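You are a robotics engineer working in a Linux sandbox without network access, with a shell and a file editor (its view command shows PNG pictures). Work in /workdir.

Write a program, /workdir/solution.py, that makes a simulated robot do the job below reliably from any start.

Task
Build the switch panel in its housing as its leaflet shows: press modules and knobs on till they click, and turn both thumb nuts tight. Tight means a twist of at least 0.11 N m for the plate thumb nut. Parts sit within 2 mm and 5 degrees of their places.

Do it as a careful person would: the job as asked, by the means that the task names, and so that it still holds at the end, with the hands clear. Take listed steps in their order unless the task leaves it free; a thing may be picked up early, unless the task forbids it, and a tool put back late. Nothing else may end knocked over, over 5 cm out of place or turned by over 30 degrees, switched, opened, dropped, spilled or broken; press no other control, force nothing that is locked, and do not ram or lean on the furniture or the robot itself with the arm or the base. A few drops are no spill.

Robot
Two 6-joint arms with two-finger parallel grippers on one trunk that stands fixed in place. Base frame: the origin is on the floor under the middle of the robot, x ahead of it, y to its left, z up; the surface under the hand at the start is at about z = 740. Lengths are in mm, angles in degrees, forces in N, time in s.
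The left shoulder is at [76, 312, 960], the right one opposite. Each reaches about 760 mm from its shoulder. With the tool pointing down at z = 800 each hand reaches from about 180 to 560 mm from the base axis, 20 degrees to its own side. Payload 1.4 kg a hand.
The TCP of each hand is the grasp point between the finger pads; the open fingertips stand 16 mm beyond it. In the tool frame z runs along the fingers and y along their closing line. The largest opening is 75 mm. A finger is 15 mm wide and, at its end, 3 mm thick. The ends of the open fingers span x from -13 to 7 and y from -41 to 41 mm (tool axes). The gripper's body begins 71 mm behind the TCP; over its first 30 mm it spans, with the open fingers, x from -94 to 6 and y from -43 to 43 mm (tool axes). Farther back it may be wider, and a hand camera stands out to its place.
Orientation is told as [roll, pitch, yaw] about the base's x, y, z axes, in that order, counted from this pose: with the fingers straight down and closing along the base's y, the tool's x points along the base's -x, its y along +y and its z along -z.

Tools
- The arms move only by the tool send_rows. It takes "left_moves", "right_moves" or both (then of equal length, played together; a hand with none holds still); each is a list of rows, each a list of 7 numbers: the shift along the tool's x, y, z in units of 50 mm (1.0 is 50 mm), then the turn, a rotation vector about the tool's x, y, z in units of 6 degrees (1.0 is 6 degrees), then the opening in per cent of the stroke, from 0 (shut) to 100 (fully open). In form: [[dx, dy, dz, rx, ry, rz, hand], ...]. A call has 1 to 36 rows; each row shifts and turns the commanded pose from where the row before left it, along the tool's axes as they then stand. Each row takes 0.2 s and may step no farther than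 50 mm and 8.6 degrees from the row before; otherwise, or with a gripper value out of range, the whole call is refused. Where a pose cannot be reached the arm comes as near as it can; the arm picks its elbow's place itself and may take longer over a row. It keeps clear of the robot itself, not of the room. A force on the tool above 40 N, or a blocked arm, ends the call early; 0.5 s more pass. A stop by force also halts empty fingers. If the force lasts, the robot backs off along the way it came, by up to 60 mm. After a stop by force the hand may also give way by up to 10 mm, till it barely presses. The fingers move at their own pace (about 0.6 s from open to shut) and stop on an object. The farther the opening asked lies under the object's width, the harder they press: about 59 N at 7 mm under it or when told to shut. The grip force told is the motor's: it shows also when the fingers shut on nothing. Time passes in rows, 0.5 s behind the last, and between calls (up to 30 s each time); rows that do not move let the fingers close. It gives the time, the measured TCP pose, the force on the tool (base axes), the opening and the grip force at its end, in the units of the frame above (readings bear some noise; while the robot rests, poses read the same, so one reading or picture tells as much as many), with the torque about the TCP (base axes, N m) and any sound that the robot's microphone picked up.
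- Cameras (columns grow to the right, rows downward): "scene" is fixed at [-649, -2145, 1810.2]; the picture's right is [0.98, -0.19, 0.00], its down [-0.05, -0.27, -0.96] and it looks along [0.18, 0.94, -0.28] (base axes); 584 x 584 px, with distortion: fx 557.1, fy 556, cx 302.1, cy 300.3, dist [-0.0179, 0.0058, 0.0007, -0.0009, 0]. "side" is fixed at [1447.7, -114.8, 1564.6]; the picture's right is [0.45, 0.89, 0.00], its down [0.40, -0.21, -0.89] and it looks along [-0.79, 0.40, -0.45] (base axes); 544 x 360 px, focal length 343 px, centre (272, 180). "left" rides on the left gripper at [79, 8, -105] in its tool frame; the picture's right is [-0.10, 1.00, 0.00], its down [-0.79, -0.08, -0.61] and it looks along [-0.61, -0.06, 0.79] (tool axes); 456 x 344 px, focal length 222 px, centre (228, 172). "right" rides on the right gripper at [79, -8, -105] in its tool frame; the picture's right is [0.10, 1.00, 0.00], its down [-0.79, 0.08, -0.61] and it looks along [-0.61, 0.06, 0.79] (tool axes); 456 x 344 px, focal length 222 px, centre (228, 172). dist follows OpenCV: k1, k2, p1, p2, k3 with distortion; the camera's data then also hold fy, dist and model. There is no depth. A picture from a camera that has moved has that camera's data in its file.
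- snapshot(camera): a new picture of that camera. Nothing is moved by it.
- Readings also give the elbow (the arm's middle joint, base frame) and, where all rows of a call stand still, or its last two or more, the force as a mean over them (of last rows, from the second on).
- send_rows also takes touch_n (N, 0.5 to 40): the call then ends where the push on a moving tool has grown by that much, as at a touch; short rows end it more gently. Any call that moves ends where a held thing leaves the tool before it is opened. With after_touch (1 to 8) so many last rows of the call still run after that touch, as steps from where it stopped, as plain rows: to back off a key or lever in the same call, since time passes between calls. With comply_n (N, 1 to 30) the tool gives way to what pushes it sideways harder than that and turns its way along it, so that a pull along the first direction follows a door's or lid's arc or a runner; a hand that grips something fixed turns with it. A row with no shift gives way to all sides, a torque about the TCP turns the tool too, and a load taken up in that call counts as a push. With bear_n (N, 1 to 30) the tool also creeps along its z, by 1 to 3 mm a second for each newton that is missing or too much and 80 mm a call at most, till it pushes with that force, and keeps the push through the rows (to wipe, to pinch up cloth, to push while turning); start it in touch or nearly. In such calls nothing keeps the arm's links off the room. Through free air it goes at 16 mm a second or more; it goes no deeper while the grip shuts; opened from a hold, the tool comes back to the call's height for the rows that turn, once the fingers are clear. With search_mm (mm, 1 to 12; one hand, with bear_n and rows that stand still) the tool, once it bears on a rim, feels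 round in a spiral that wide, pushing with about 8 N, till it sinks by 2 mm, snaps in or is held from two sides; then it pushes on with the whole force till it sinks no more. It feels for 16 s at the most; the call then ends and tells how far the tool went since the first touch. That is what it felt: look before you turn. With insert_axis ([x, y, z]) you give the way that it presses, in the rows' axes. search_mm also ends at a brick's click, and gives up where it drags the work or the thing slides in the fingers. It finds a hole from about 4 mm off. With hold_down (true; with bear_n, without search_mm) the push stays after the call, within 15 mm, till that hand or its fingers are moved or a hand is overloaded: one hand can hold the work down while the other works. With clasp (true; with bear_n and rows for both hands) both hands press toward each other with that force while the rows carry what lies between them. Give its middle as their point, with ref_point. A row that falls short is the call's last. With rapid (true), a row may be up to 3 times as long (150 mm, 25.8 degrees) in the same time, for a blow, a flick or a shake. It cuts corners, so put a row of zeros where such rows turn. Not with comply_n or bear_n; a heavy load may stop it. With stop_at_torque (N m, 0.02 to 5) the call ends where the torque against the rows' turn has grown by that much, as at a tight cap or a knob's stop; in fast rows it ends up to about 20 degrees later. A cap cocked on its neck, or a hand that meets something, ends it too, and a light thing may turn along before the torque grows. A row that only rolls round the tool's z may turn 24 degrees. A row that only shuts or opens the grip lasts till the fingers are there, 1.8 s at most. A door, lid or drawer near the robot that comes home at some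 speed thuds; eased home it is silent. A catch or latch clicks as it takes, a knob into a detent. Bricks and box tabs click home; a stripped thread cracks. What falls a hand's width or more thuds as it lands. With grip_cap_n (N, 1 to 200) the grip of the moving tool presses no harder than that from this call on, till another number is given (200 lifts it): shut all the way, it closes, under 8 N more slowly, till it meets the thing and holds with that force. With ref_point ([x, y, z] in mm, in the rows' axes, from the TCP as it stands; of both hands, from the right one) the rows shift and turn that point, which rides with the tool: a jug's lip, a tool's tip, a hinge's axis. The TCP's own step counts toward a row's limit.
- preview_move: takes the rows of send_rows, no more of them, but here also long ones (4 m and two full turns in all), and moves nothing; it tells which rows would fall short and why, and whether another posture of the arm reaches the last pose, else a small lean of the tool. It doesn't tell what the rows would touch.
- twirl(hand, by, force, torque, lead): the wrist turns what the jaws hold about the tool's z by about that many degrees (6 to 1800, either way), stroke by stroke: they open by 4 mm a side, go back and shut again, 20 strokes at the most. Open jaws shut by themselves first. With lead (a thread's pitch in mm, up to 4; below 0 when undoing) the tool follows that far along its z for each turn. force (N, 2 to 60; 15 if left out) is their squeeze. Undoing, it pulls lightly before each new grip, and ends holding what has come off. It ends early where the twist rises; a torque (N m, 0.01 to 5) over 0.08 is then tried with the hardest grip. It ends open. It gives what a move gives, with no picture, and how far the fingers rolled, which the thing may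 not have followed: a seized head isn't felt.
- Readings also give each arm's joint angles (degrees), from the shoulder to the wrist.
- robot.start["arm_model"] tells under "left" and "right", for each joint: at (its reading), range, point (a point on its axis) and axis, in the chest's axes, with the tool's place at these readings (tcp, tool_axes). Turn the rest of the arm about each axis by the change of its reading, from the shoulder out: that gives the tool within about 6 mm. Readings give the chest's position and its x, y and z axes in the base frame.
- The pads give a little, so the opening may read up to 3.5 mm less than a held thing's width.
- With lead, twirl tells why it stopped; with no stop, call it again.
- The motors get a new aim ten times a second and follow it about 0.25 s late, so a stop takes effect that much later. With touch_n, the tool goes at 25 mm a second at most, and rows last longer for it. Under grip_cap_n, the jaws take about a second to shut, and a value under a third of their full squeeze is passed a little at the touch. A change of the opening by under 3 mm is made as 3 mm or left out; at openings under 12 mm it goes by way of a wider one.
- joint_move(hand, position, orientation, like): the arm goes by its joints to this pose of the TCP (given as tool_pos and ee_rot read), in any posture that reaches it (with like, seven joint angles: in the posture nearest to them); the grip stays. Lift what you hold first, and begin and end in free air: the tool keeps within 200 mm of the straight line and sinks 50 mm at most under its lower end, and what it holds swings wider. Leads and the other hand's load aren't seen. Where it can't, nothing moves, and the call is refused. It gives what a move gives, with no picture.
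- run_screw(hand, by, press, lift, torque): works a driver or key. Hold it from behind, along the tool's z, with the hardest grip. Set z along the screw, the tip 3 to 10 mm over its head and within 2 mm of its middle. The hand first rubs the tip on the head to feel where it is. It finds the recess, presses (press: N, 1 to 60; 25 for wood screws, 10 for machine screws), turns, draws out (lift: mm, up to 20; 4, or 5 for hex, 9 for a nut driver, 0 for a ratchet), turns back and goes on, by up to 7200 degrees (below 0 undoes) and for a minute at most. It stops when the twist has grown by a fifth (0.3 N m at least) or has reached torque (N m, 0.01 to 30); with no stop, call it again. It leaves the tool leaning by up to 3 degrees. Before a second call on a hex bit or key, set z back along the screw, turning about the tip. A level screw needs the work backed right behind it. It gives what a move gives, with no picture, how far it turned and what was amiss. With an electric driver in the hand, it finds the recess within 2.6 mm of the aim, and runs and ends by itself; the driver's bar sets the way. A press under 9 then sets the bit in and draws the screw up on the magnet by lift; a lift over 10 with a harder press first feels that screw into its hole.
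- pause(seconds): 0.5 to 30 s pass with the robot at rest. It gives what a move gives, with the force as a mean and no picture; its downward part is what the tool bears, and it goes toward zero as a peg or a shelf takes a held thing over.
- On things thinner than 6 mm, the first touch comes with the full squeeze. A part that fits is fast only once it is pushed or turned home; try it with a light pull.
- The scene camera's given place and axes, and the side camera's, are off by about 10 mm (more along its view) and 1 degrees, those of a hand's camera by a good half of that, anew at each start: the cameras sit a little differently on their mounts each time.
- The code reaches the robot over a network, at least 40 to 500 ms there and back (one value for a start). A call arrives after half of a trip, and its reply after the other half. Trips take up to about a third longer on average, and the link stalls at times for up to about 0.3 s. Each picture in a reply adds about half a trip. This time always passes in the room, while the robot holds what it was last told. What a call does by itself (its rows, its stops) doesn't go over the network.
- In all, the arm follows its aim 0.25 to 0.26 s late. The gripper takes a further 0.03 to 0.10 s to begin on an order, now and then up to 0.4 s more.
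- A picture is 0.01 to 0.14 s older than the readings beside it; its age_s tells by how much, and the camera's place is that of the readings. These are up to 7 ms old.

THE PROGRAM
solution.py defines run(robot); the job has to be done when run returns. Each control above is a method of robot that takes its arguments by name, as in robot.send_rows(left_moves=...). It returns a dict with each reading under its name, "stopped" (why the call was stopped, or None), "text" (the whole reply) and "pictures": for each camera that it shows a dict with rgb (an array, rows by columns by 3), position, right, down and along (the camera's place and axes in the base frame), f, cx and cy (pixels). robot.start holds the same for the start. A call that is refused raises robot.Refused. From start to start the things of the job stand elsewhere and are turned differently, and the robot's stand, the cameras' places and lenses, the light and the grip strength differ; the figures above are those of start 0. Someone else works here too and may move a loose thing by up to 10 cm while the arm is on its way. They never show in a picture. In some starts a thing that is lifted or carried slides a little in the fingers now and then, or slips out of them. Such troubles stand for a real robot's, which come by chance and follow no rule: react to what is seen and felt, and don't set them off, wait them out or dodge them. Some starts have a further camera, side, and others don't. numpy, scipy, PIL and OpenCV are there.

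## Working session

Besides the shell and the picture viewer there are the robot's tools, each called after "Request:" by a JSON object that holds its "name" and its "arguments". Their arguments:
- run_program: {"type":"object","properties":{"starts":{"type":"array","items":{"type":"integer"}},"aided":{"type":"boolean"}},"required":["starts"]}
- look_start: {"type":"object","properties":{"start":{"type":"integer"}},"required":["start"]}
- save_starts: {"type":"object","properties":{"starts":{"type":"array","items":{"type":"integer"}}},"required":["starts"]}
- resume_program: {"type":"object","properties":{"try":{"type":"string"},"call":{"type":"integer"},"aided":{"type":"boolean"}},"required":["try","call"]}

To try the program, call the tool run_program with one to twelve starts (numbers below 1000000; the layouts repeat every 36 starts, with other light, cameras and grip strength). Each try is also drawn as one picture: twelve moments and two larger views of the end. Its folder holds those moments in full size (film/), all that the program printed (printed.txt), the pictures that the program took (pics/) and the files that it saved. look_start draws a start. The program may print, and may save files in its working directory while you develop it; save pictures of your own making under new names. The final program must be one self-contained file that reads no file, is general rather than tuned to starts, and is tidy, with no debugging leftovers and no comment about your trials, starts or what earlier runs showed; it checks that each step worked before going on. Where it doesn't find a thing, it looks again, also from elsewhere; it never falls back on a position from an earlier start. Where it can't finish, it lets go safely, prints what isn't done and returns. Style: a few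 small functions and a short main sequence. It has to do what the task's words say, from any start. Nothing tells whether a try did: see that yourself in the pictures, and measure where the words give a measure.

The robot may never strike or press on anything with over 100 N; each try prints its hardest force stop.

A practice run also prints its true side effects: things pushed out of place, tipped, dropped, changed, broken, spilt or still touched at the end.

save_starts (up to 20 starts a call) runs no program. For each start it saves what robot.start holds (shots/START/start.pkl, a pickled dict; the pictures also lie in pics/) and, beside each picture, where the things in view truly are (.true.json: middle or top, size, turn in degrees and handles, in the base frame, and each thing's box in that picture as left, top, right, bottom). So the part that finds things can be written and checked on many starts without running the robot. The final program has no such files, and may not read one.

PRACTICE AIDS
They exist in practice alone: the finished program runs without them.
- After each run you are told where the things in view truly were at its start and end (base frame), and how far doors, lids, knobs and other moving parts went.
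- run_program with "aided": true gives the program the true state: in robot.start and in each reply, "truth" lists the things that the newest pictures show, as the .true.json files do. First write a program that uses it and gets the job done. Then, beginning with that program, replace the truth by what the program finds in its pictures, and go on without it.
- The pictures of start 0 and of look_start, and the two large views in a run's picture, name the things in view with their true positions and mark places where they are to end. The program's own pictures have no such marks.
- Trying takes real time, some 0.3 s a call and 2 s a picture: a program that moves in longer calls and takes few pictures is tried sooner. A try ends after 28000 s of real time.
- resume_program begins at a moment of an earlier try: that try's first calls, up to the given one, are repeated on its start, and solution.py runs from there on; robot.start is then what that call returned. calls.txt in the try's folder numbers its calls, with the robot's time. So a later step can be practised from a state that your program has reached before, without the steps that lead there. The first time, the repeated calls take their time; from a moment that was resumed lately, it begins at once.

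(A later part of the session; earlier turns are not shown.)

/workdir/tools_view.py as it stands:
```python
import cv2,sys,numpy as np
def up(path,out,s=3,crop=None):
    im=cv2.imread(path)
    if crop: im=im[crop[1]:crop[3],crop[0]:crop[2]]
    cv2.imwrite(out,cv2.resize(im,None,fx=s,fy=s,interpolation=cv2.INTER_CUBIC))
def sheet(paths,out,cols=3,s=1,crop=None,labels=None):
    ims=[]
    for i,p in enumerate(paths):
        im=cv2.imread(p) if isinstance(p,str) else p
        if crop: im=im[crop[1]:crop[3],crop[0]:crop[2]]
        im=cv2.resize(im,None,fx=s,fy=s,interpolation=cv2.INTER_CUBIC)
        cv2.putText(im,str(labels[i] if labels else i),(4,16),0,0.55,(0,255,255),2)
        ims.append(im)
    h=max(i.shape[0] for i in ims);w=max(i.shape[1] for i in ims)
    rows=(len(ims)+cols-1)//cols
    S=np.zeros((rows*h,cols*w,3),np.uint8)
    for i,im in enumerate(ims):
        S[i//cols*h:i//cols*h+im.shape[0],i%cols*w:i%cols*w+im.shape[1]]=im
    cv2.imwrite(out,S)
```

View /workdir/v/c.png

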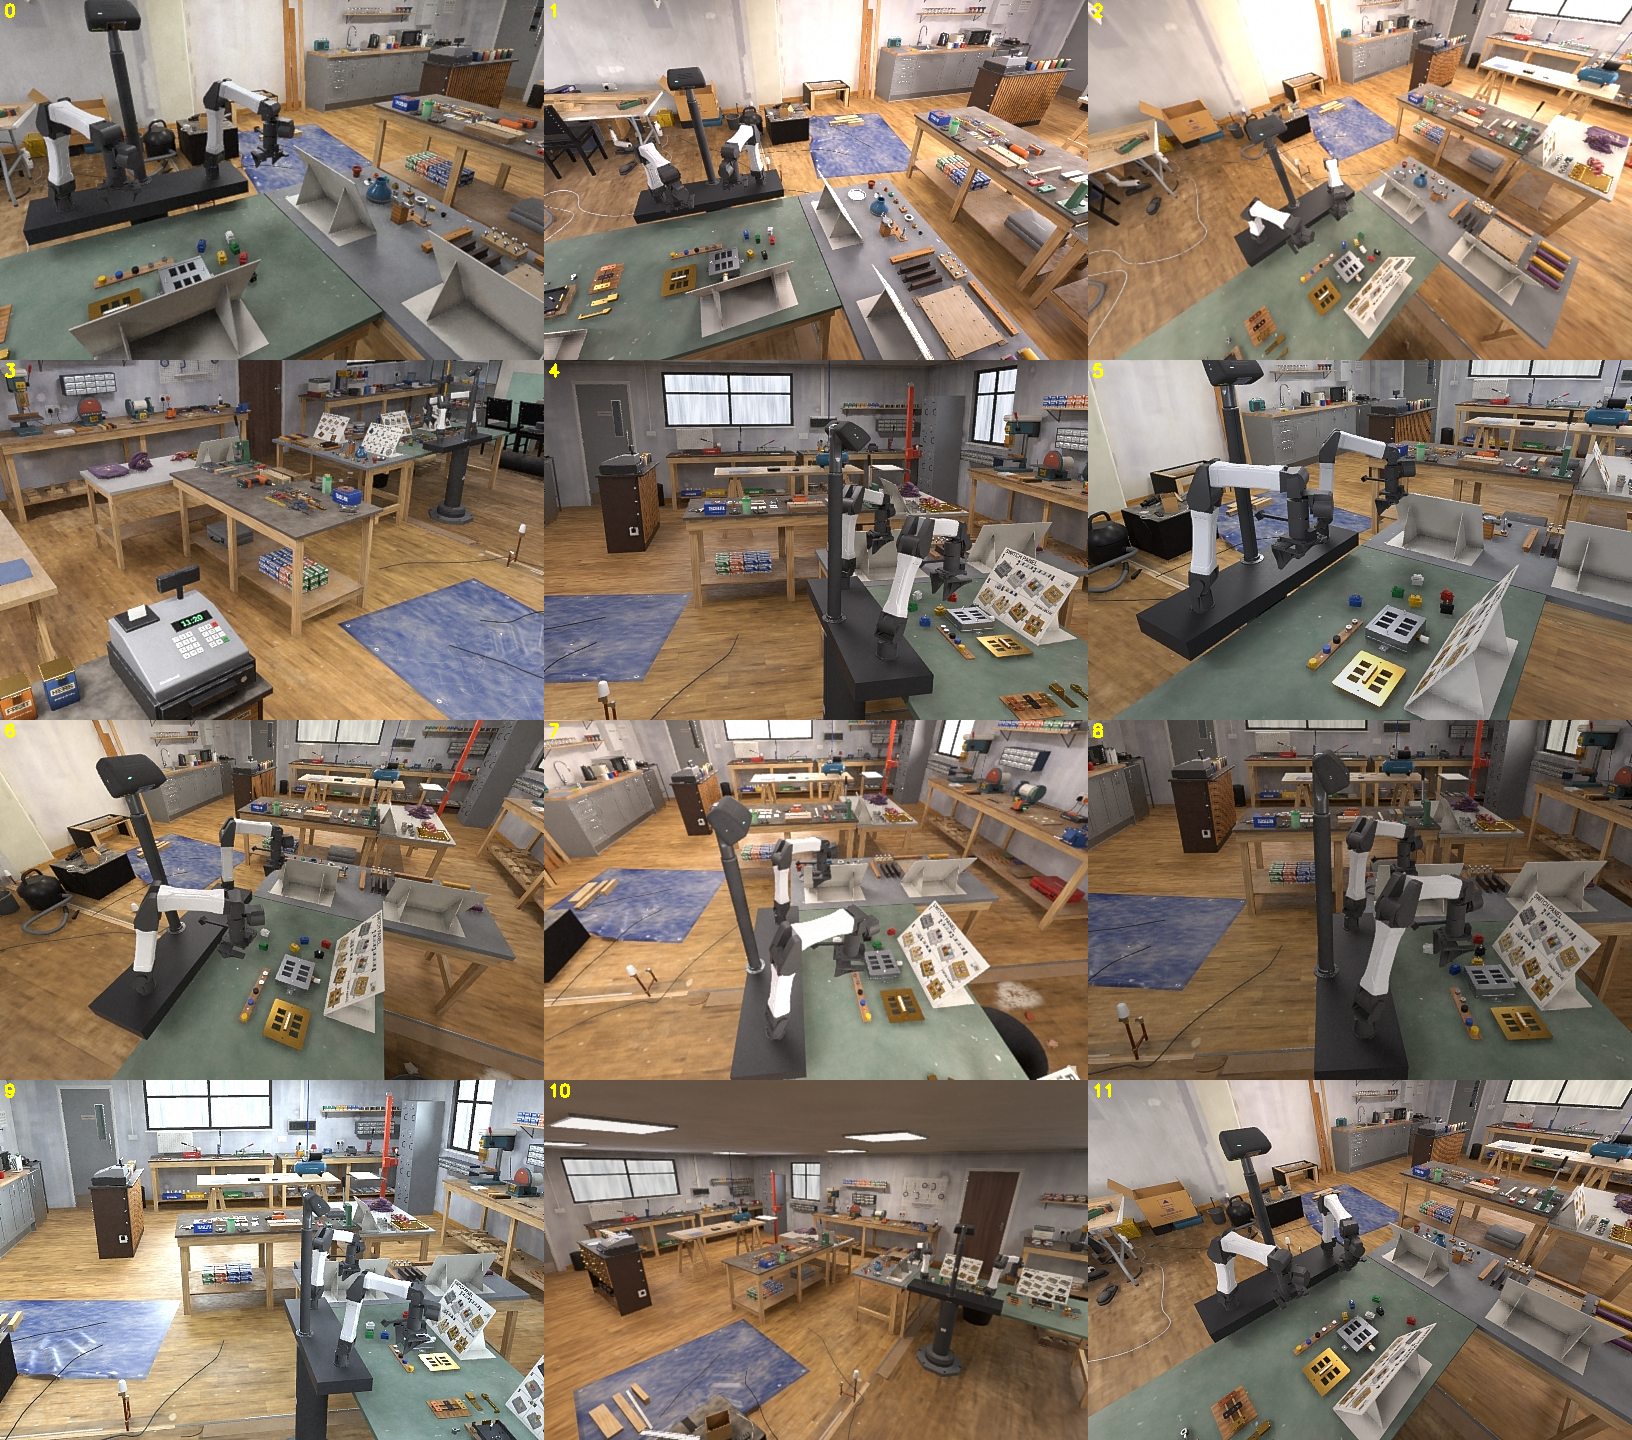

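View /workdir/v/d.png

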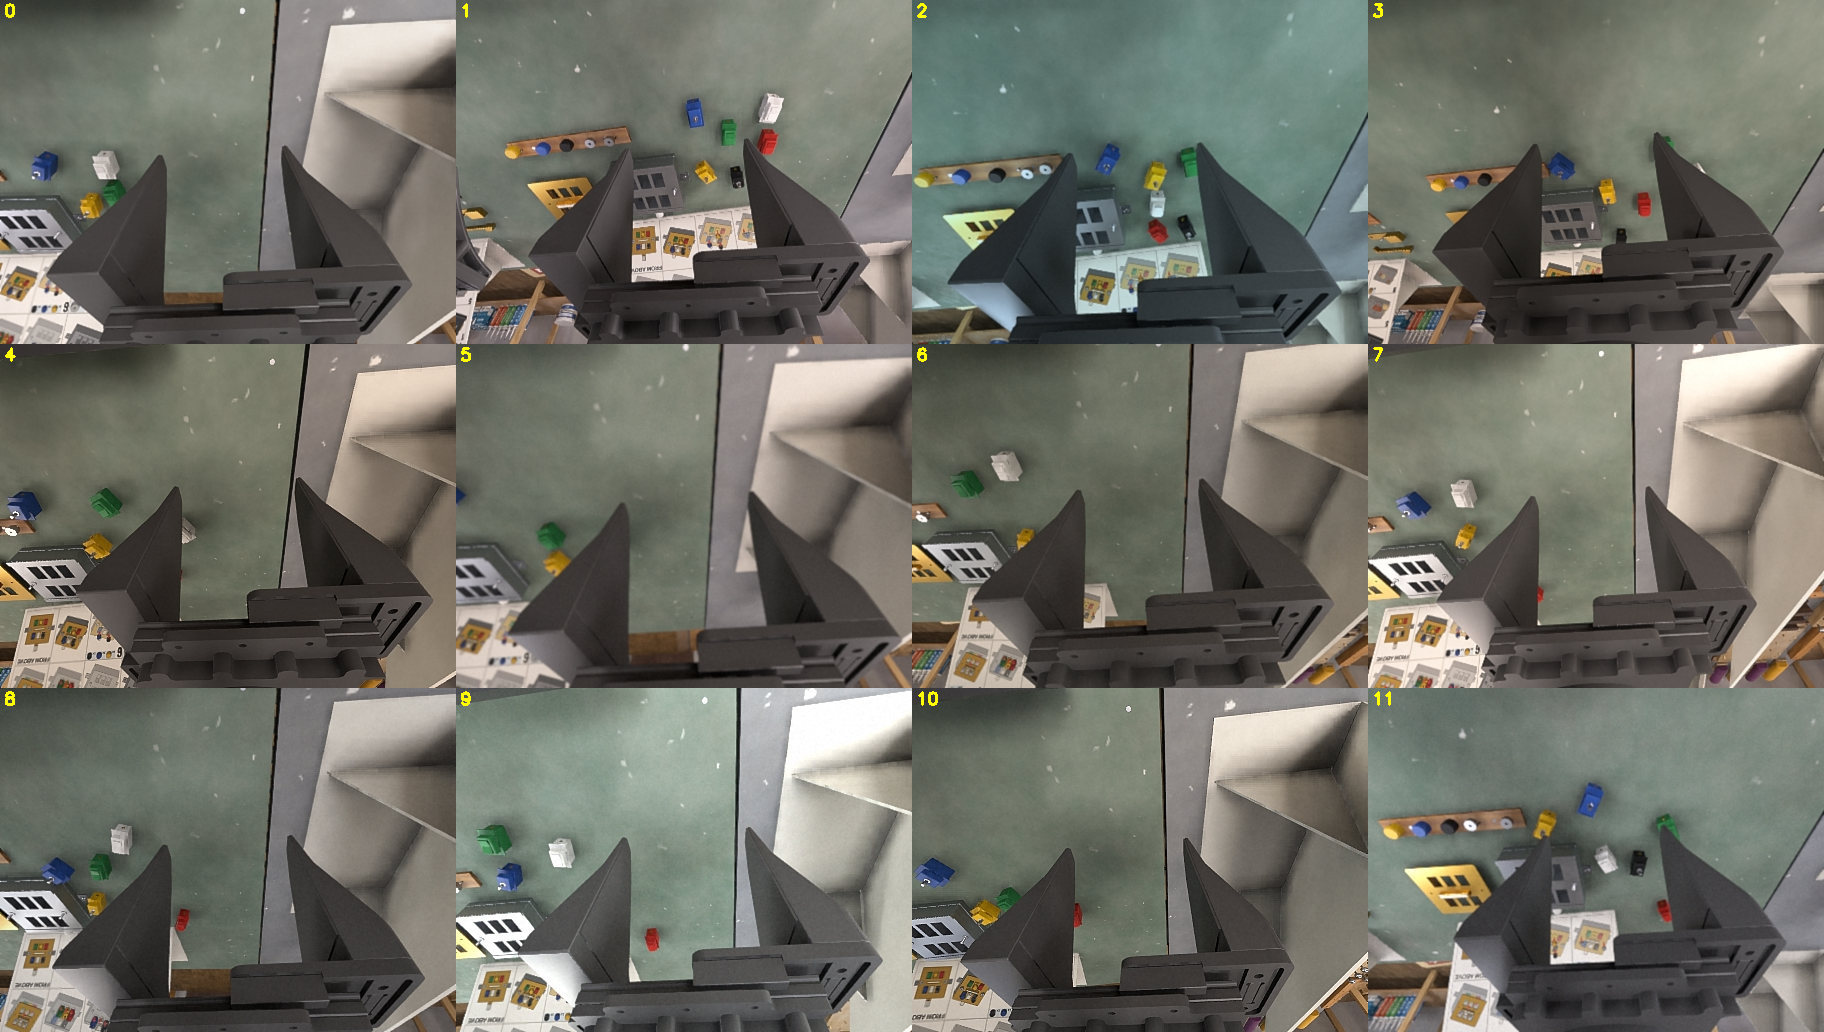

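```bash
mkdir -p /workdir/dev; cd /workdir/dev; cat > kin.py <<'E'
import numpy as np
from scipy.spatial.transform import Rotation as Rot
R0=np.diag([-1.,1,-1])
def rot(v): return Rot.from_rotvec(np.radians(v)).as_matrix()
def rvec(R): return np.degrees(Rot.from_matrix(R).as_rotvec())
def pose(R,p):
    T=np.eye(4);T[:3,:3]=R;T[:3,3]=p;return T
def rpy(a): return Rot.from_euler('xyz',a,degrees=True).as_matrix()@R0
def to_rpy(R): return Rot.from_matrix(R@R0).as_euler('xyz',degrees=True)
def tool(r,h): return pose(rpy(r[h+'_ee_rot']),r[h+'_tool_pos'])
def campose(p): return pose(np.array([p['right'],p['down'],p['along']]).T,p['position'])
class Kin:
    def __init__(s,start,h):
        m=start['arm_model'][h];s.idx=[0,1,3,4,5,6]
        C=pose(np.array(start['chest axes']).T,start['chest position'])
        s.at=np.array(m['at'])[s.idx];s.rng=np.array(m['range'])[s.idx]
        s.pt=np.array(m['point'])[s.idx]@C[:3,:3].T+C[:3,3]
        s.ax=np.array(m['axis'])[s.idx]@C[:3,:3].T
        s.ax/=np.linalg.norm(s.ax,axis=1)[:,None]
        s.T=C@pose(Rot.from_matrix(np.array(m['tool_axes']).T).as_matrix(),m['tcp'])
    def fk(s,q,jac=False):
        M=np.eye(4);A=[];P=[]
        for a,p,d in zip(s.ax,s.pt,q-s.at):
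            A.append(M[:3,:3]@a);P.append(M[:3,:3]@p+M[:3,3])
            R=rot(a*d);M=M@pose(R,p-R@p)
        T=M@s.T
        if not jac: return T
        A=np.array(A);P=np.array(P)
        return T,np.vstack([np.cross(A,T[:3,3]-P).T*np.pi/180,A.T]),P
    def ik(s,T,q=None):
        q=s.at.copy() if q is None else q.copy()
        for i in range(60):
            F,J,_=s.fk(q,True)
            e=np.r_[T[:3,3]-F[:3,3],3*rvec(T[:3,:3]@F[:3,:3].T)]
            if np.linalg.norm(e)<0.02: break
            J=J.copy();J[3:]*=3
            d=np.linalg.solve(J.T@J+0.01*np.eye(6),J.T@e)
            d*=min(1,15/np.abs(d).max())
            q=np.clip(q+d,s.rng[:,0],s.rng[:,1])
        return q,np.linalg.norm(e)
E
python3 -c "
from kin import *
import pickle
np.set_printoptions(precision=2,suppress=True,linewidth=150)
for s in range(8):
    st=pickle.load(open(f'../shots/{s}/start.pkl','rb'))
    for h in ['left','right']:
        C=np.linalg.inv(tool(st,h))@campose(st['pictures'][h])
        print(s,h,C[:3,3],C[:3,2],C[:3,0],st['pictures'][h]['f'])
st=pickle.load(open(f'../shots/0/start.pkl','rb'))
def bp(p,u,v,z):
    d=p['right']*(u-p['cx'])/p['f']+p['down']*(v-p['cy'])/p['f']+p['along']
    return p['position']+d*(z-p['position'][2])/d[2]
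p=st['pictures']['right']
print(bp(p,477/3,377/3,765),bp(p,853/3,397/3,762),bp(p,771/3,612/3,780),bp(p,768/3,523/3,775),bp(p,1012/3,545/3,775),bp(p,742/3,662/3,775),bp(p,632/3,590/3,755),bp(p,480/3,657/3,740),bp(p,820/3,675/3,740))
K=Kin(st,'left')
for pos in [(590,20,800),(640,20,800),(714,146,770),(590,80,790)]:
  for yaw in [0,-30,30,90,-90]:
    for tilt in range(0,70,5):
        R=rot([0,0,yaw])@rot([0,-tilt,0])@R0
        q,e=K.ik(pose(R,pos))
        if e<1: print(pos,yaw,tilt,q);break
"

```

```text
0 left [  79.13    6.57 -105.72] [-0.61 -0.06  0.79] [-0.1  1.  -0. ] 222.4
0 right [  78.44   -8.34 -104.77] [-0.61  0.06  0.79] [ 0.1  1.  -0. ] 222.4
1 left [  80.2     7.86 -105.7 ] [-0.61 -0.06  0.79] [-0.1  1.   0. ] 222.4
1 right [  79.68   -8.54 -104.78] [-0.61  0.06  0.79] [0.1 1.  0. ] 222.4
2 left [  78.17    7.54 -105.86] [-0.61 -0.06  0.79] [-0.1  1.  -0. ] 222.4
2 right [  78.47   -7.05 -104.71] [-0.61  0.06  0.79] [ 0.1  1.  -0. ] 222.4
3 left [  79.96    7.32 -104.65] [-0.61 -0.06  0.79] [-0.1  1.   0. ] 222.4
3 right [  78.44   -8.05 -104.65] [-0.61  0.06  0.79] [0.1 1.  0. ] 222.4
4 left [  80.19    7.07 -105.53] [-0.61 -0.06  0.79] [-0.1  1.  -0. ] 222.4
4 right [  79.08   -8.45 -104.88] [-0.61  0.06  0.79] [0.1 1.  0. ] 222.4
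5 left [  78.38    7.72 -105.88] [-0.61 -0.06  0.79] [-0.1  1.  -0. ] 222.4
5 right [  78.65   -6.92 -104.74] [-0.61  0.06  0.79] [ 0.1  1.  -0. ] 222.4
6 left [  80.4     7.99 -106.02] [-0.61 -0.06  0.79] [-0.1  1.  -0. ] 222.4
6 right [  79.92   -8.66 -105.03] [-0.61  0.06  0.79] [ 0.1  1.  -0. ] 222.4
7 left [  78.28    7.85 -106.03] [-0.61 -0.06  0.79] [-0.1  1.   0. ] 222.4
7 right [  78.52   -6.71 -104.65] [-0.61  0.06  0.79] [0.1 1.  0. ] 222.4
[ 402.33 -205.77  765.  ] [393.67  -8.26 762.  ] [541.49 -26.06 780.  ] [473.22 -40.49 775.  ] [473.79 109.03 775.  ] [598.16 -35.29 775.  ] [ 556.12 -116.46  755.  ] [ 655.87 -229.26  740.  ] [648.32  38.4  740.  ]
(590, 20, 800) 0 30 [ 29.99  74.78  28.31  50.36 104.48  26.56]
(590, 20, 800) -30 30 [27.66 68.98 40.35 40.69 88.84 -2.02]
(590, 20, 800) 30 45 [ 35.37  77.32  26.63  53.44 130.    57.05]
(590, 20, 800) -90 50 [ 18.83  82.22  18.36  58.36  43.54 -62.02]
(640, 20, 800) 0 45 [ 29.56  71.2   41.79  26.   110.42  21.86]
(640, 20, 800) -30 40 [25.22 73.09 36.2  30.81 86.94 -3.66]
(640, 20, 800) 30 65 [ 36.61  82.27  28.06  29.28 146.3   44.35]
(714, 146, 770) 0 45 [ 15.17  88.68  13.77  33.47 100.66  10.85]
(714, 146, 770) -30 50 [ 10.4   77.04  40.32  14.33  75.13 -12.88]
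(714, 146, 770) 30 60 [ 21.4   88.17  21.69  22.93 132.61  32.07]
(590, 80, 790) 0 25 [23.75 68.84 41.25 46.8  99.81 21.76]
(590, 80, 790) -30 25 [22.12 67.06 44.99 43.17 86.68 -7.14]
(590, 80, 790) 30 30 [ 26.27  73.41  32.35  56.48 114.58  52.38]
(590, 80, 790) -90 40 [ 15.48  83.56  13.77  69.88  51.74 -70.04]
```

```bash
cd /workdir/dev; cat > base0.py <<'E'
import pickle
np.set_printoptions(precision=2,suppress=True,linewidth=170)
LOG=[]
class Arm:
    def __init__(s,robot,h):
        s.r=robot;s.h=h;s.last=robot.start;s.cmd=tool(robot.start,h);s.grip=100
        if 'arm_model' in robot.start: s.K=Kin(robot.start,h)
    def rows(s,T,step=30,turn=6):
        d=np.linalg.norm(T[:3,3]-s.cmd[:3,3]);w=rvec(s.cmd[:3,:3].T@T[:3,:3])
        n=int(max(1,np.ceil(d/step),np.ceil(np.linalg.norm(w)/turn)))
        out=[];A=s.cmd
        for i in range(1,n+1):
            B=pose(s.cmd[:3,:3]@rot(w*i/n),s.cmd[:3,3]+(T[:3,3]-s.cmd[:3,3])*i/n)
            D=np.linalg.inv(A)@B;A=B
            out.append([float(x) for x in (*(D[:3,3]/50),*(rvec(D[:3,:3])/6),s.grip)])
        return out
    def go(s,T,grip=None,step=30,turn=6,still=0,**k):
        if grip is not None: s.grip=grip
        rows=s.rows(T,step,turn)+[[0,0,0,0,0,0,s.grip]]*still
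        for i in range(0,len(rows),36):
            r=s.r.send_rows(**{s.h+'_moves':rows[i:i+36]},**k)
            s.last=r
        s.cmd=T.copy();M=tool(r,s.h)
        print(s.h,'t',r['time'],'cmd',T[:3,3],'err',M[:3,3]-T[:3,3],rvec(M[:3,:3]@T[:3,:3].T),'F',r[s.h+'_wrist_force'],r['stopped'],list(r['pictures']))
        LOG.append((s.h,T.copy(),r))
        return r
    def snap(s):
        r=s.r.snapshot(camera=s.h);LOG.append((s.h,s.cmd.copy(),r));return r
def P(x,y,z,yaw=0,tilt=0): return pose(rot([0,0,yaw])@rot([0,-tilt,0])@R0,[x,y,z])
def dump(): pickle.dump(LOG,open('log.pkl','wb'))
E
cat > e1.py <<'E'
def run(robot):
    R=Arm(robot,'right');L=Arm(robot,'left')
    try:
        r=R.go(P(330,-110,960,0,0));print(r['text'],r.keys())
        r=R.snap();print(r['text'],r.keys())
        R.go(P(480,-110,950,0,50));R.snap()
        R.go(P(620,-60,930,10,65));R.snap()
        R.go(P(640,-150,930,0,65));R.snap()
        R.go(P(650,-150,860,0,65));R.snap()
        R.go(P(650,-40,860,10,65));R.snap()
        R.go(P(600,-185,860,0,30));R.snap()
        R.go(P(560,-185,810,0,30));R.snap()
        R.go(P(450,-140,810,0,10));R.snap()
        R.go(P(430,-40,800,10,10));R.snap()
        R.go(P(560,0,850,30,30));R.snap()
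        R.go(P(330,-300,960,0,0))
        L.go(P(330,300,960,0,0))
        L.go(P(620,100,930,0,65));L.snap()
        L.go(P(650,70,860,-10,65));L.snap()
        L.go(P(600,20,860,-20,30));L.snap()
        L.go(P(570,20,830,-20,30));L.snap()
        L.go(P(520,200,900,0,10));L.snap()
        L.go(P(410,132,830,-30,0));L.snap()
        L.go(P(410,245,830,0,0));L.snap()
        L.go(P(380,245,830,0,30));L.snap()
        L.go(P(330,300,960,0,0))
    finally: dump()
E
cat kin.py base0.py e1.py > ../solution.py
```

```text
(no output)
```

Request:
{"name": "run_program", "arguments": {"starts": [0], "aided": true}}

```text
start 0: the program ran to its end; ended at 45 s after 41 calls; force stops 0; side effects: none; picture: runs/004_start0/film.png
truly, at the start (base frame, mm): brass cover plate middle [590.0, -185.0, 760.0], turned -90.0 degrees; black dimmer module middle [630.0, 231.0, 764.0], turned -81.0 degrees; white switch module middle [404.0, 245.0, 760.0], turned -94.0 degrees; blue dimmer module middle [402.0, 132.0, 764.0], turned -121.0 degrees; red switch module middle [545.0, 242.0, 760.0], turned -122.0 degrees; yellow dimmer module middle [505.0, 175.0, 764.0], turned -99.0 degrees; green switch module middle [471.0, 237.0, 760.0], turned -83.0 degrees; plate thumb nut middle [415.0, -9.0, 755.0], turned -91.0 degrees; plate thumb nut middle [425.0, -58.0, 755.0], turned -94.0 degrees; black dimmer knob middle [425.0, -110.0, 756.0], turned -90.0 degrees; blue dimmer knob middle [425.0, -162.0, 756.0], turned -90.0 degrees; yellow dimmer knob middle [425.0, -214.0, 756.0], turned -90.0 degrees; water pipe leaflet middle [420.0, 696.0, 873.0], turned 180.0 degrees
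truly, at the end (base frame, mm): brass cover plate middle [590.0, -185.0, 760.0], turned -90.0 degrees; black dimmer module middle [630.0, 231.0, 764.0], turned -81.0 degrees; white switch module middle [404.0, 245.0, 760.0], turned -94.0 degrees; blue dimmer module middle [402.0, 132.0, 764.0], turned -121.0 degrees; red switch module middle [545.0, 242.0, 760.0], turned -122.0 degrees; yellow dimmer module middle [505.0, 175.0, 764.0], turned -99.0 degrees; green switch module middle [471.0, 237.0, 760.0], turned -83.0 degrees; plate thumb nut middle [415.0, -9.0, 755.0], turned -91.0 degrees; plate thumb nut middle [425.0, -58.0, 755.0], turned -94.0 degrees; black dimmer knob middle [425.0, -110.0, 756.0], turned -90.0 degrees; blue dimmer knob middle [425.0, -162.0, 756.0], turned -90.0 degrees; yellow dimmer knob middle [425.0, -214.0, 756.0], turned -90.0 degrees; copper lock lever middle [415.0, -530.0, 757.0], turned -90.0 degrees; black lock lever middle [470.0, -530.0, 757.0], turned -90.0 degrees; brass lock lever middle [525.0, -530.0, 757.0], turned -90.0 degrees; dead bolt middle [600.0, -506.0, 748.0], turned -90.0 degrees
ol_pos', 'right_ee_rot', 'right_wrist_force', 'right_moment', 'right_grip_width', 'right_finger_force', 'right_joint angles', 'right_elbow', "right joints allow a turn about the tool's z of", 'chest position', 'chest axes', 'truth', 'pictures'])
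taken dict_keys(['stopped', 'text', 'taken', 'truth', 'pictures'])
right t 3.6 cmd [ 480. -110.  950.] err [ -7.1   2.6 -10. ] [-0.15  3.2   0.45] F [4.9, 4.5, 0.9] None []
right t 5.7 cmd [620. -60. 930.] err [-7.8 -3.5 -0.7] [-0.5   1.33 -0.84] F [-9.4, -4.5, 0.7] None []
right t 7.4 cmd [ 640. -150.  930.] err [-1.   3.7 -5.7] [-0.45  1.19  0.9 ] F [7.0, 1.3, 0.3] None []
right t 8.9 cmd [ 650. -150.  860.] err [-2.3  5.   5. ] [-0.4   1.09  0.69] F [0.6, 1.5, 2.2] None []
right t 10.7 cmd [650. -40. 860.] err [ 2.3  0.2 15.8] [ 1.01 -1.66 -0.36] F [-10.0, -5.6, 1.6] None []
right t 13.0 cmd [ 600. -185.  860.] err [10.3 -0.7  8.1] [-0.51 -2.8  -0.31] F [-8.5, -2.8, -2.7] None []
right t 14.5 cmd [ 560. -185.  810.] err [ -8.2  -5.2 -13.7] [-1.34  3.19  0.09] F [10.9, 1.8, -1.6] None []
right t 16.4 cmd [ 450. -140.  810.] err [  2.2  -3.6 -11.8] [-0.89  0.1   0.24] F [7.0, 3.2, -3.0] None []
right t 18.2 cmd [430. -40. 800.] err [ 1.7 -1.6  2.6] [ 0.37 -0.95  0.54] F [-8.7, -6.1, 0.4] None []
right t 20.2 cmd [560.   0. 850.] err [-0.4  2.7 10.8] [ 0.05 -0.43 -1.2 ] F [-13.3, -8.3, -1.0] None []
right t 24.0 cmd [ 330. -300.  960.] err [ 8.7  1.  -5.1] [-0.21 -1.   -0.7 ] F [6.8, -0.1, 2.0] None []
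left t 26.1 cmd [330. 300. 960.] err [-7.5  3.2 -0.2] [-0.09  0.7  -1.3 ] F [-5.7, 0.8, -2.4] None []
left t 29.1 cmd [620. 100. 930.] err [-11.9   3.4  -9.1] [-0.31  2.8  -0.53] F [-8.2, 4.0, -0.2] None []
left t 30.8 cmd [650.  70. 860.] err [-8.3  3.2 -4.7] [0.46 1.65 1.16] F [-8.5, 3.5, 2.5] None []
left t 33.1 cmd [600.  20. 860.] err [14.1  1.7 11.7] [-1.42 -5.23  0.97] F [-7.0, 4.3, -0.2] None []
left t 34.5 cmd [570.  20. 830.] err [ -6.4   6.8 -18.8] [1.57 1.23 0.08] F [11.6, -6.7, -2.3] None []
left t 36.8 cmd [520. 200. 900.] err [ -0.5   3.6 -22. ] [ 0.89 -0.9   0.16] F [0.6, -0.1, -4.0] None []
left t 39.1 cmd [410. 132. 830.] err [ -0.8   2.4 -13.7] [ 0.56 -0.43  1.4 ] F [7.5, -5.5, -1.2] None []
left t 41.0 cmd [410. 245. 830.] err [ -3.3   2.1 -15.2] [ 0.3 -0.  -0.5] F [8.6, -1.9, -2.4] None []
left t 43.0 cmd [380. 245. 830.] err [ -9.9   1.4 -16.9] [-0.26  2.   -0.05] F [5.9, 0.3, -1.3] None []
left t 44.9 cmd [330. 300. 960.] err [  5.7  -1.2 -12.9] [ 0.35 -5.    1.21] F [-5.6, -0.7, -2.3] None []
```

```bash
cd /workdir; ls runs/004_start0 runs/004_start0/pics; head -30 runs/004_start0/printed.txt; head -5 runs/004_start0/calls.txt | cut -c1-400; python3 -c "
from tools_view import *
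import glob
f=sorted(glob.glob('runs/004_start0/pics/*.png'))
f=[x for x in f if '000_' not in x]
print(f)
ims=[cv2.rotate(cv2.imread(x),cv2.ROTATE_180) for x in f]
sheet(ims[:9],'v/c.png',3,1.3)
sheet(ims[9:],'v/d.png',3,1.3,labels=range(9,20))
"
```

```text
runs/004_start0:
calls.txt
film
film.png
log.pkl
pics
printed.txt
solution.py

runs/004_start0/pics:
000_left.json
000_left.png
000_right.json
000_right.png
000_scene.json
000_scene.png
000_side.json
000_side.png
002_right.json
002_right.png
004_right.json
004_right.png
007_right.json
007_right.png
009_right.json
009_right.png
011_right.json
011_right.png
013_right.json
013_right.png
016_right.json
016_right.png
018_right.json
018_right.png
021_right.json
021_right.png
023_right.json
023_right.png
025_right.json
025_right.png
031_left.json
031_left.png
033_left.json
033_left.png
035_left.json
035_left.png
038_left.json
038_left.png
040_left.json
040_left.png
042_left.json
042_left.png
045_left.json
045_left.png
047_left.json
047_left.png
right t 0.8 cmd [ 330. -110.  960.] err [-2.6 -0.6  8.7] [ 0.3 -0.7 -0.2] F [0.3, 0.9, 2.6] None []
time: 0.8
left_tool_pos: [257.7, 473.3, 974.3]
left_ee_rot: [0.4, 0.1, 0.7]
left_wrist_force: [-1.2, -0.6, 0.1]
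left_moment: [0.0, 0.0, 0.01]
left_grip_width: 75.0
left_finger_force: 0.0
left_joint angles: [-35.5, 5.4, 0.0, 100.2, 74.2, 90.5, -34.8]
left_elbow: [97.1, 326.0, 1223.1]
right_tool_pos: [327.4, -110.6, 968.7]
right_ee_rot: [0.3, -0.7, -0.2]
right_wrist_force: [0.3, 0.9, 2.6]
right_moment: [0.0, 0.09, -0.06]
right_grip_width: 75.0
right_finger_force: 0.1
right_joint angles: [31.4, 19.7, 0.0, 83.9, 75.7, 90.2, 31.6]
right_elbow: [153.1, -242.9, 1209.0]
right joints allow a turn about the tool's z of: [90.0, -160.0]
chest position: [-0.1, 0.1, 959.9]
chest axes: [[1.0, 0.0, 0.0], [0.0, 1.0, 0.0], [0.0, 0.0, 1.0]] dict_keys(['stopped', 'text', 'time', 'left_tool_pos', 'left_ee_rot', 'left_wrist_force', 'left_moment', 'left_grip_width', 'left_finger_force', 'left_joint angles', 'left_elbow', 'right_tool_pos', 'right_ee_rot', 'right_wrist_force', 'right_moment', 'right_grip_width', 'right_finger_force', 'right_joint angles', 'right_elbow', "right joints allow a turn about the tool's z of", 'chest position', 'chest axes', 'truth', 'pictures'])
taken dict_keys(['stopped', 'text', 'taken', 'truth', 'pictures'])
right t 3.6 cmd [ 480. -110.  950.] err [ -7.1   2.6 -10. ] [-0.15  3.2   0.45] F [4.9, 4.5, 0.9] None []
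right t 5.7 cmd [620. -60. 930.] err [-7.8 -3.5 -0.7] [-0.5   1.33 -0.84] F [-9.4, -4.5, 0.7] None []
right t 7.4 cmd [ 640. -150.  930.] err [-1.   3.7 -5.7] [-0.45  1.19  0.9 ] F [7.0, 1.3, 0.3] None []
right t 8.9 cmd [ 650. -150.  860.] err [-2.3  5.   5. ] [-0.4   1.09  0.69] F [0.6, 1.5, 2.2] None []
right t 10.7 cmd [650. -40. 860.] err [ 2.3  0.2 15.8] [ 1.01 -1.66 -0.36] F [-10.0, -5.6, 1.6] None []
right t 13.0 cmd [ 600. -185.  860.] err [10.3 -0.7  8.1] [-0.51 -2.8  -0.31] F [-8.5, -2.8, -2.7] None []
right t 14.5 cmd [ 560. -185.  810.] err [ -8.2  -5.2 -13.7] [-1.34  3.19  0.09] F [10.9, 1.8, -1.6] None []
right t 16.4 cmd [ 450. -140.  810.] err [  2.2  -3.6 -11.8] [-0.89  0.1   0.24] F [7.0, 3.2, -3.0] None []
1 0.8 s send_rows
2 1.0 s snapshot
3 3.6 s send_rows
4 3.7 s snapshot
5 5.7 s send_rows
['runs/004_start0/pics/002_right.png', 'runs/004_start0/pics/004_right.png', 'runs/004_start0/pics/007_right.png', 'runs/004_start0/pics/009_right.png', 'runs/004_start0/pics/011_right.png', 'runs/004_start0/pics/013_right.png', 'runs/004_start0/pics/016_right.png', 'runs/004_start0/pics/018_right.png', 'runs/004_start0/pics/021_right.png', 'runs/004_start0/pics/023_right.png', 'runs/004_start0/pics/025_right.png', 'runs/004_start0/pics/031_left.png', 'runs/004_start0/pics/033_left.png', 'runs/004_start0/pics/035_left.png', 'runs/004_start0/pics/038_left.png', 'runs/004_start0/pics/040_left.png', 'runs/004_start0/pics/042_left.png', 'runs/004_start0/pics/045_left.png', 'runs/004_start0/pics/047_left.png']
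```

View /workdir/v/c.png

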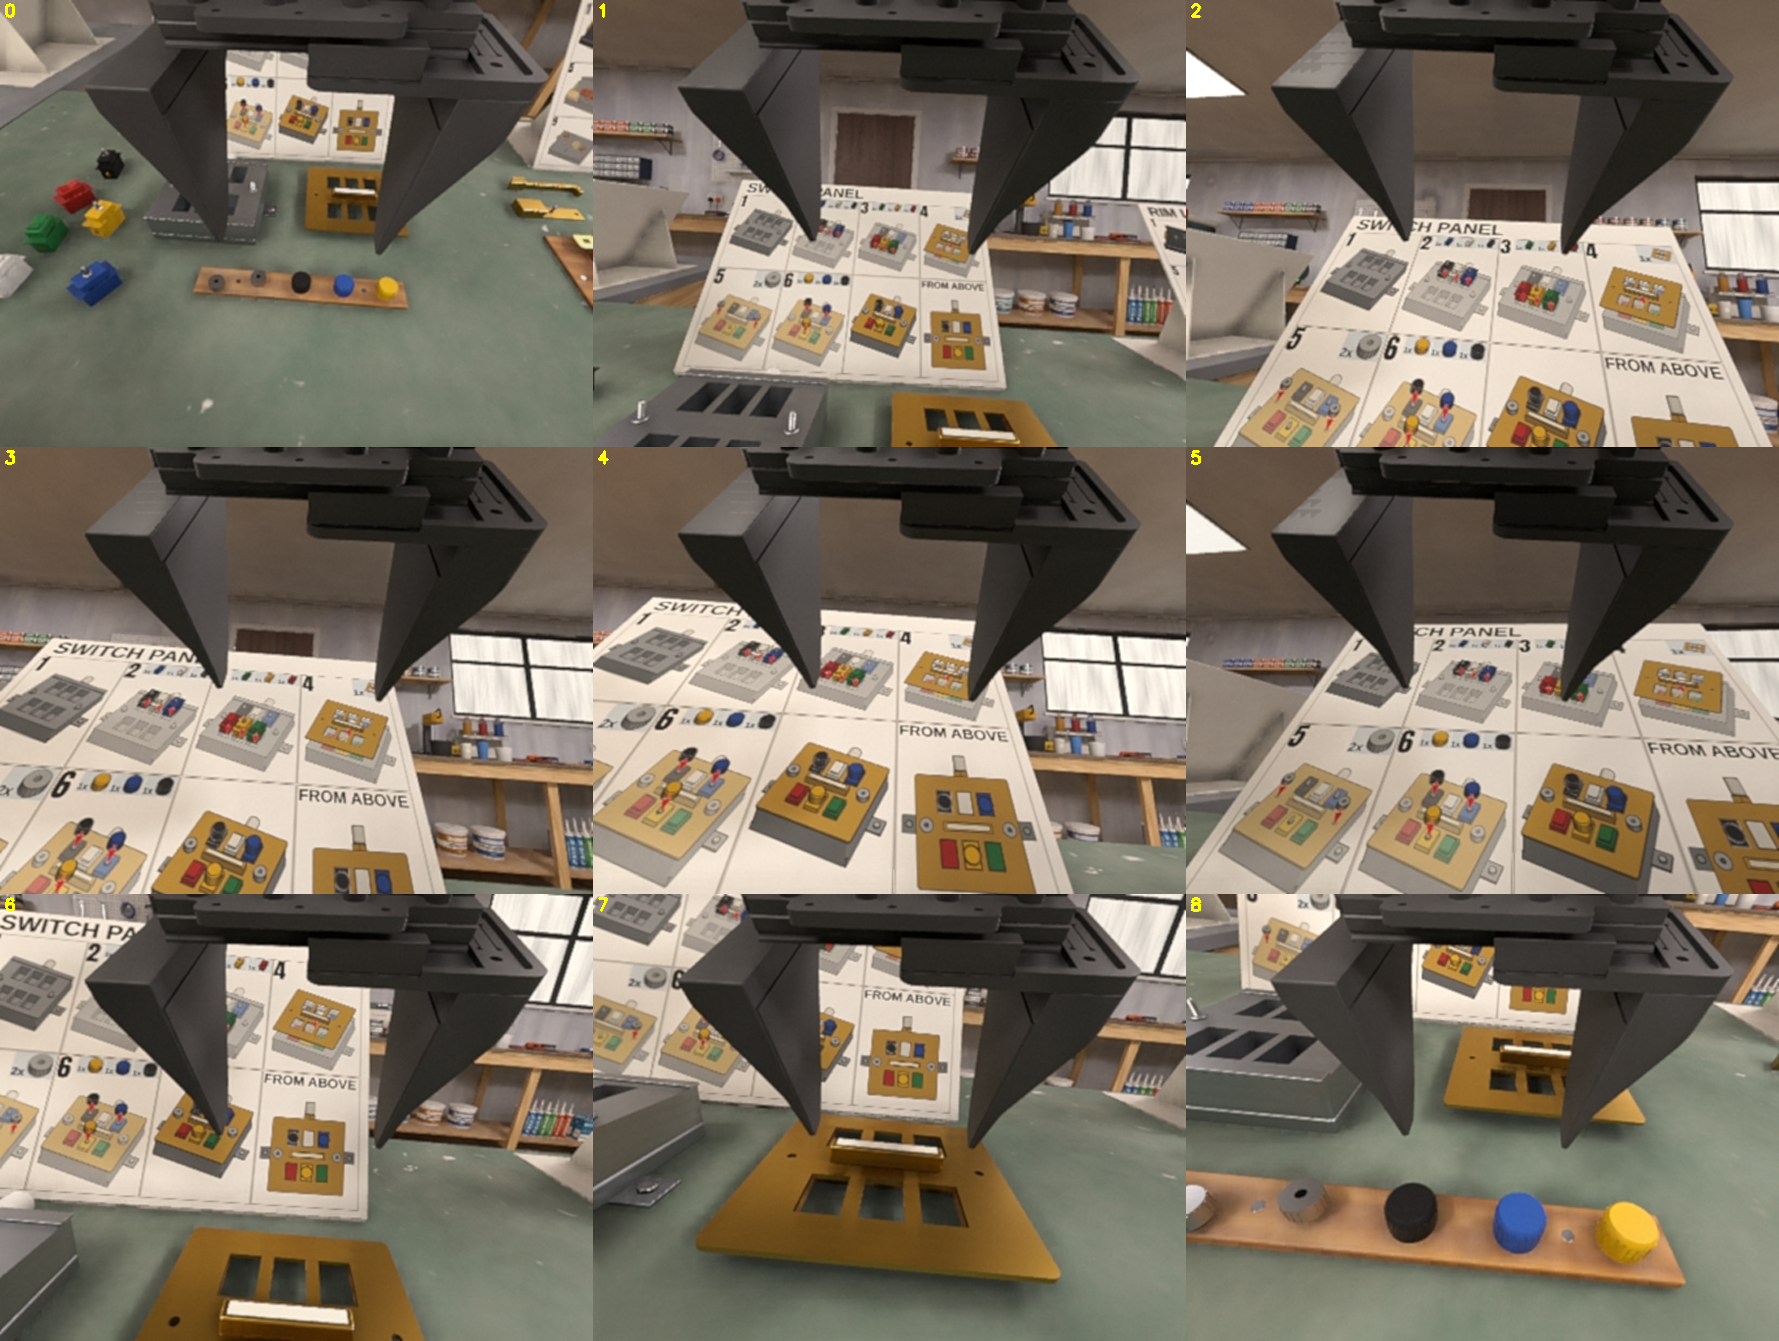

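View /workdir/v/d.png

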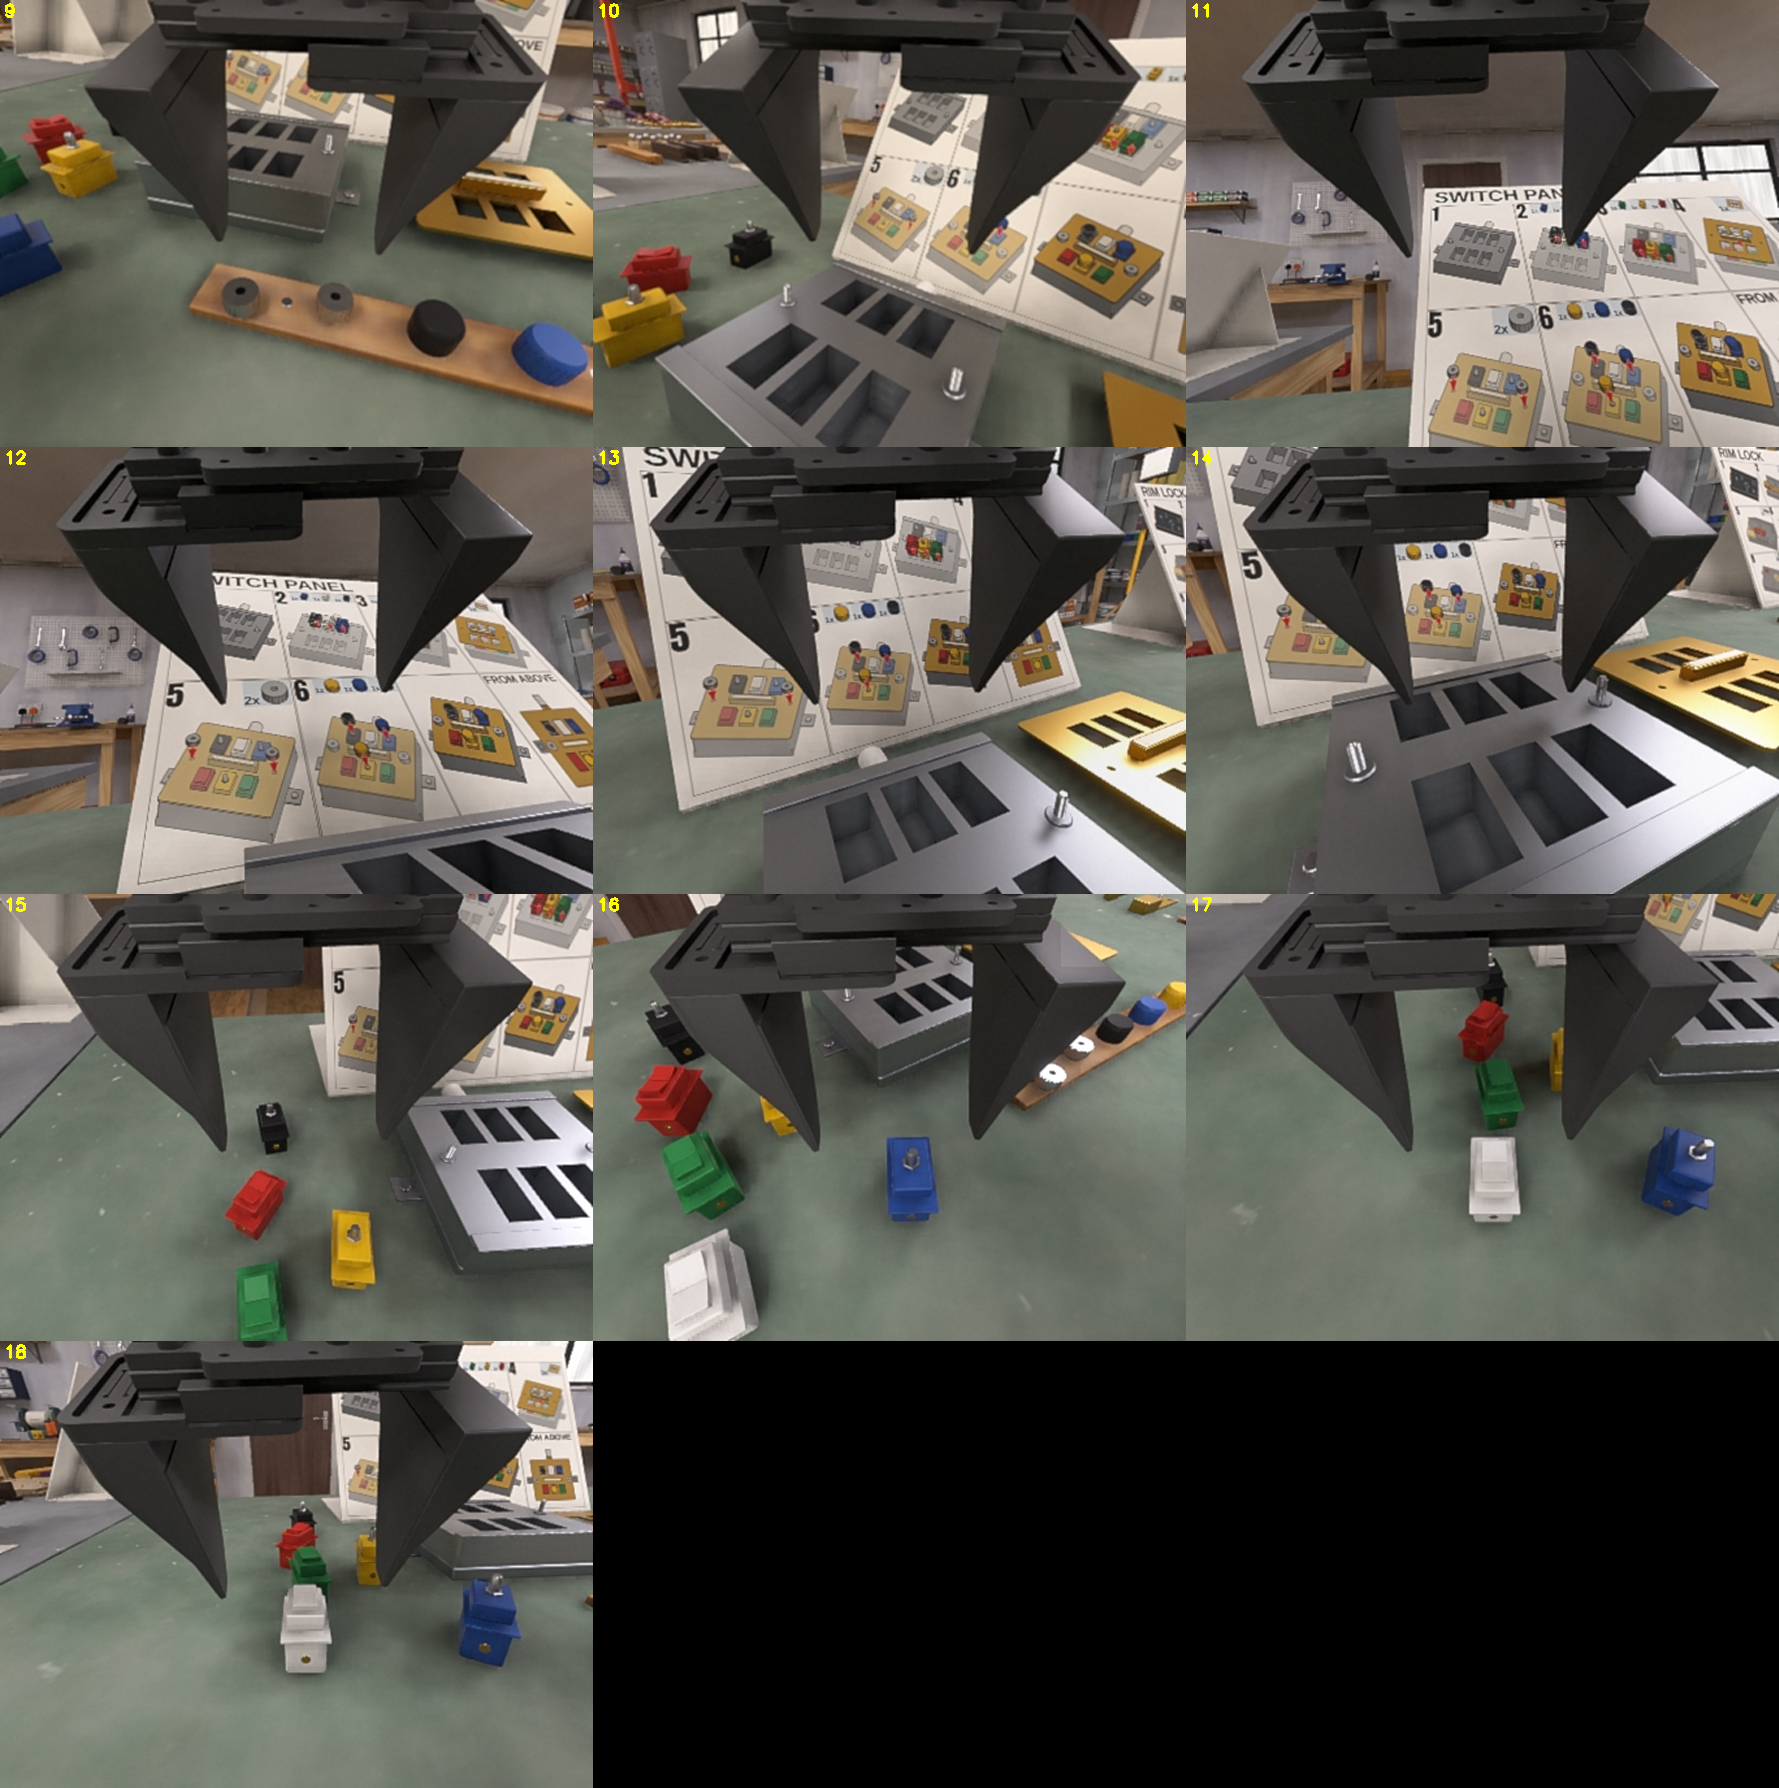

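```bash
cd /workdir; python3 -c "
from tools_view import *
def g(n,c,s):
    im=cv2.rotate(cv2.imread('runs/004_start0/pics/%s.png'%n),cv2.ROTATE_180)[c[1]:c[3],c[0]:c[2]]
    return cv2.resize(im,None,fx=s,fy=s,interpolation=cv2.INTER_CUBIC)
sheet([g('011_right',(0,190,380,344),4),g('007_right',(90,170,420,290),4.6)],'v/c.png',1,1)
sheet([g('047_left',(190,160,420,270),6),g('042_left',(40,160,270,344),6)[:700]],'v/d.png',1,1)
"
```

```text
(no output)
```

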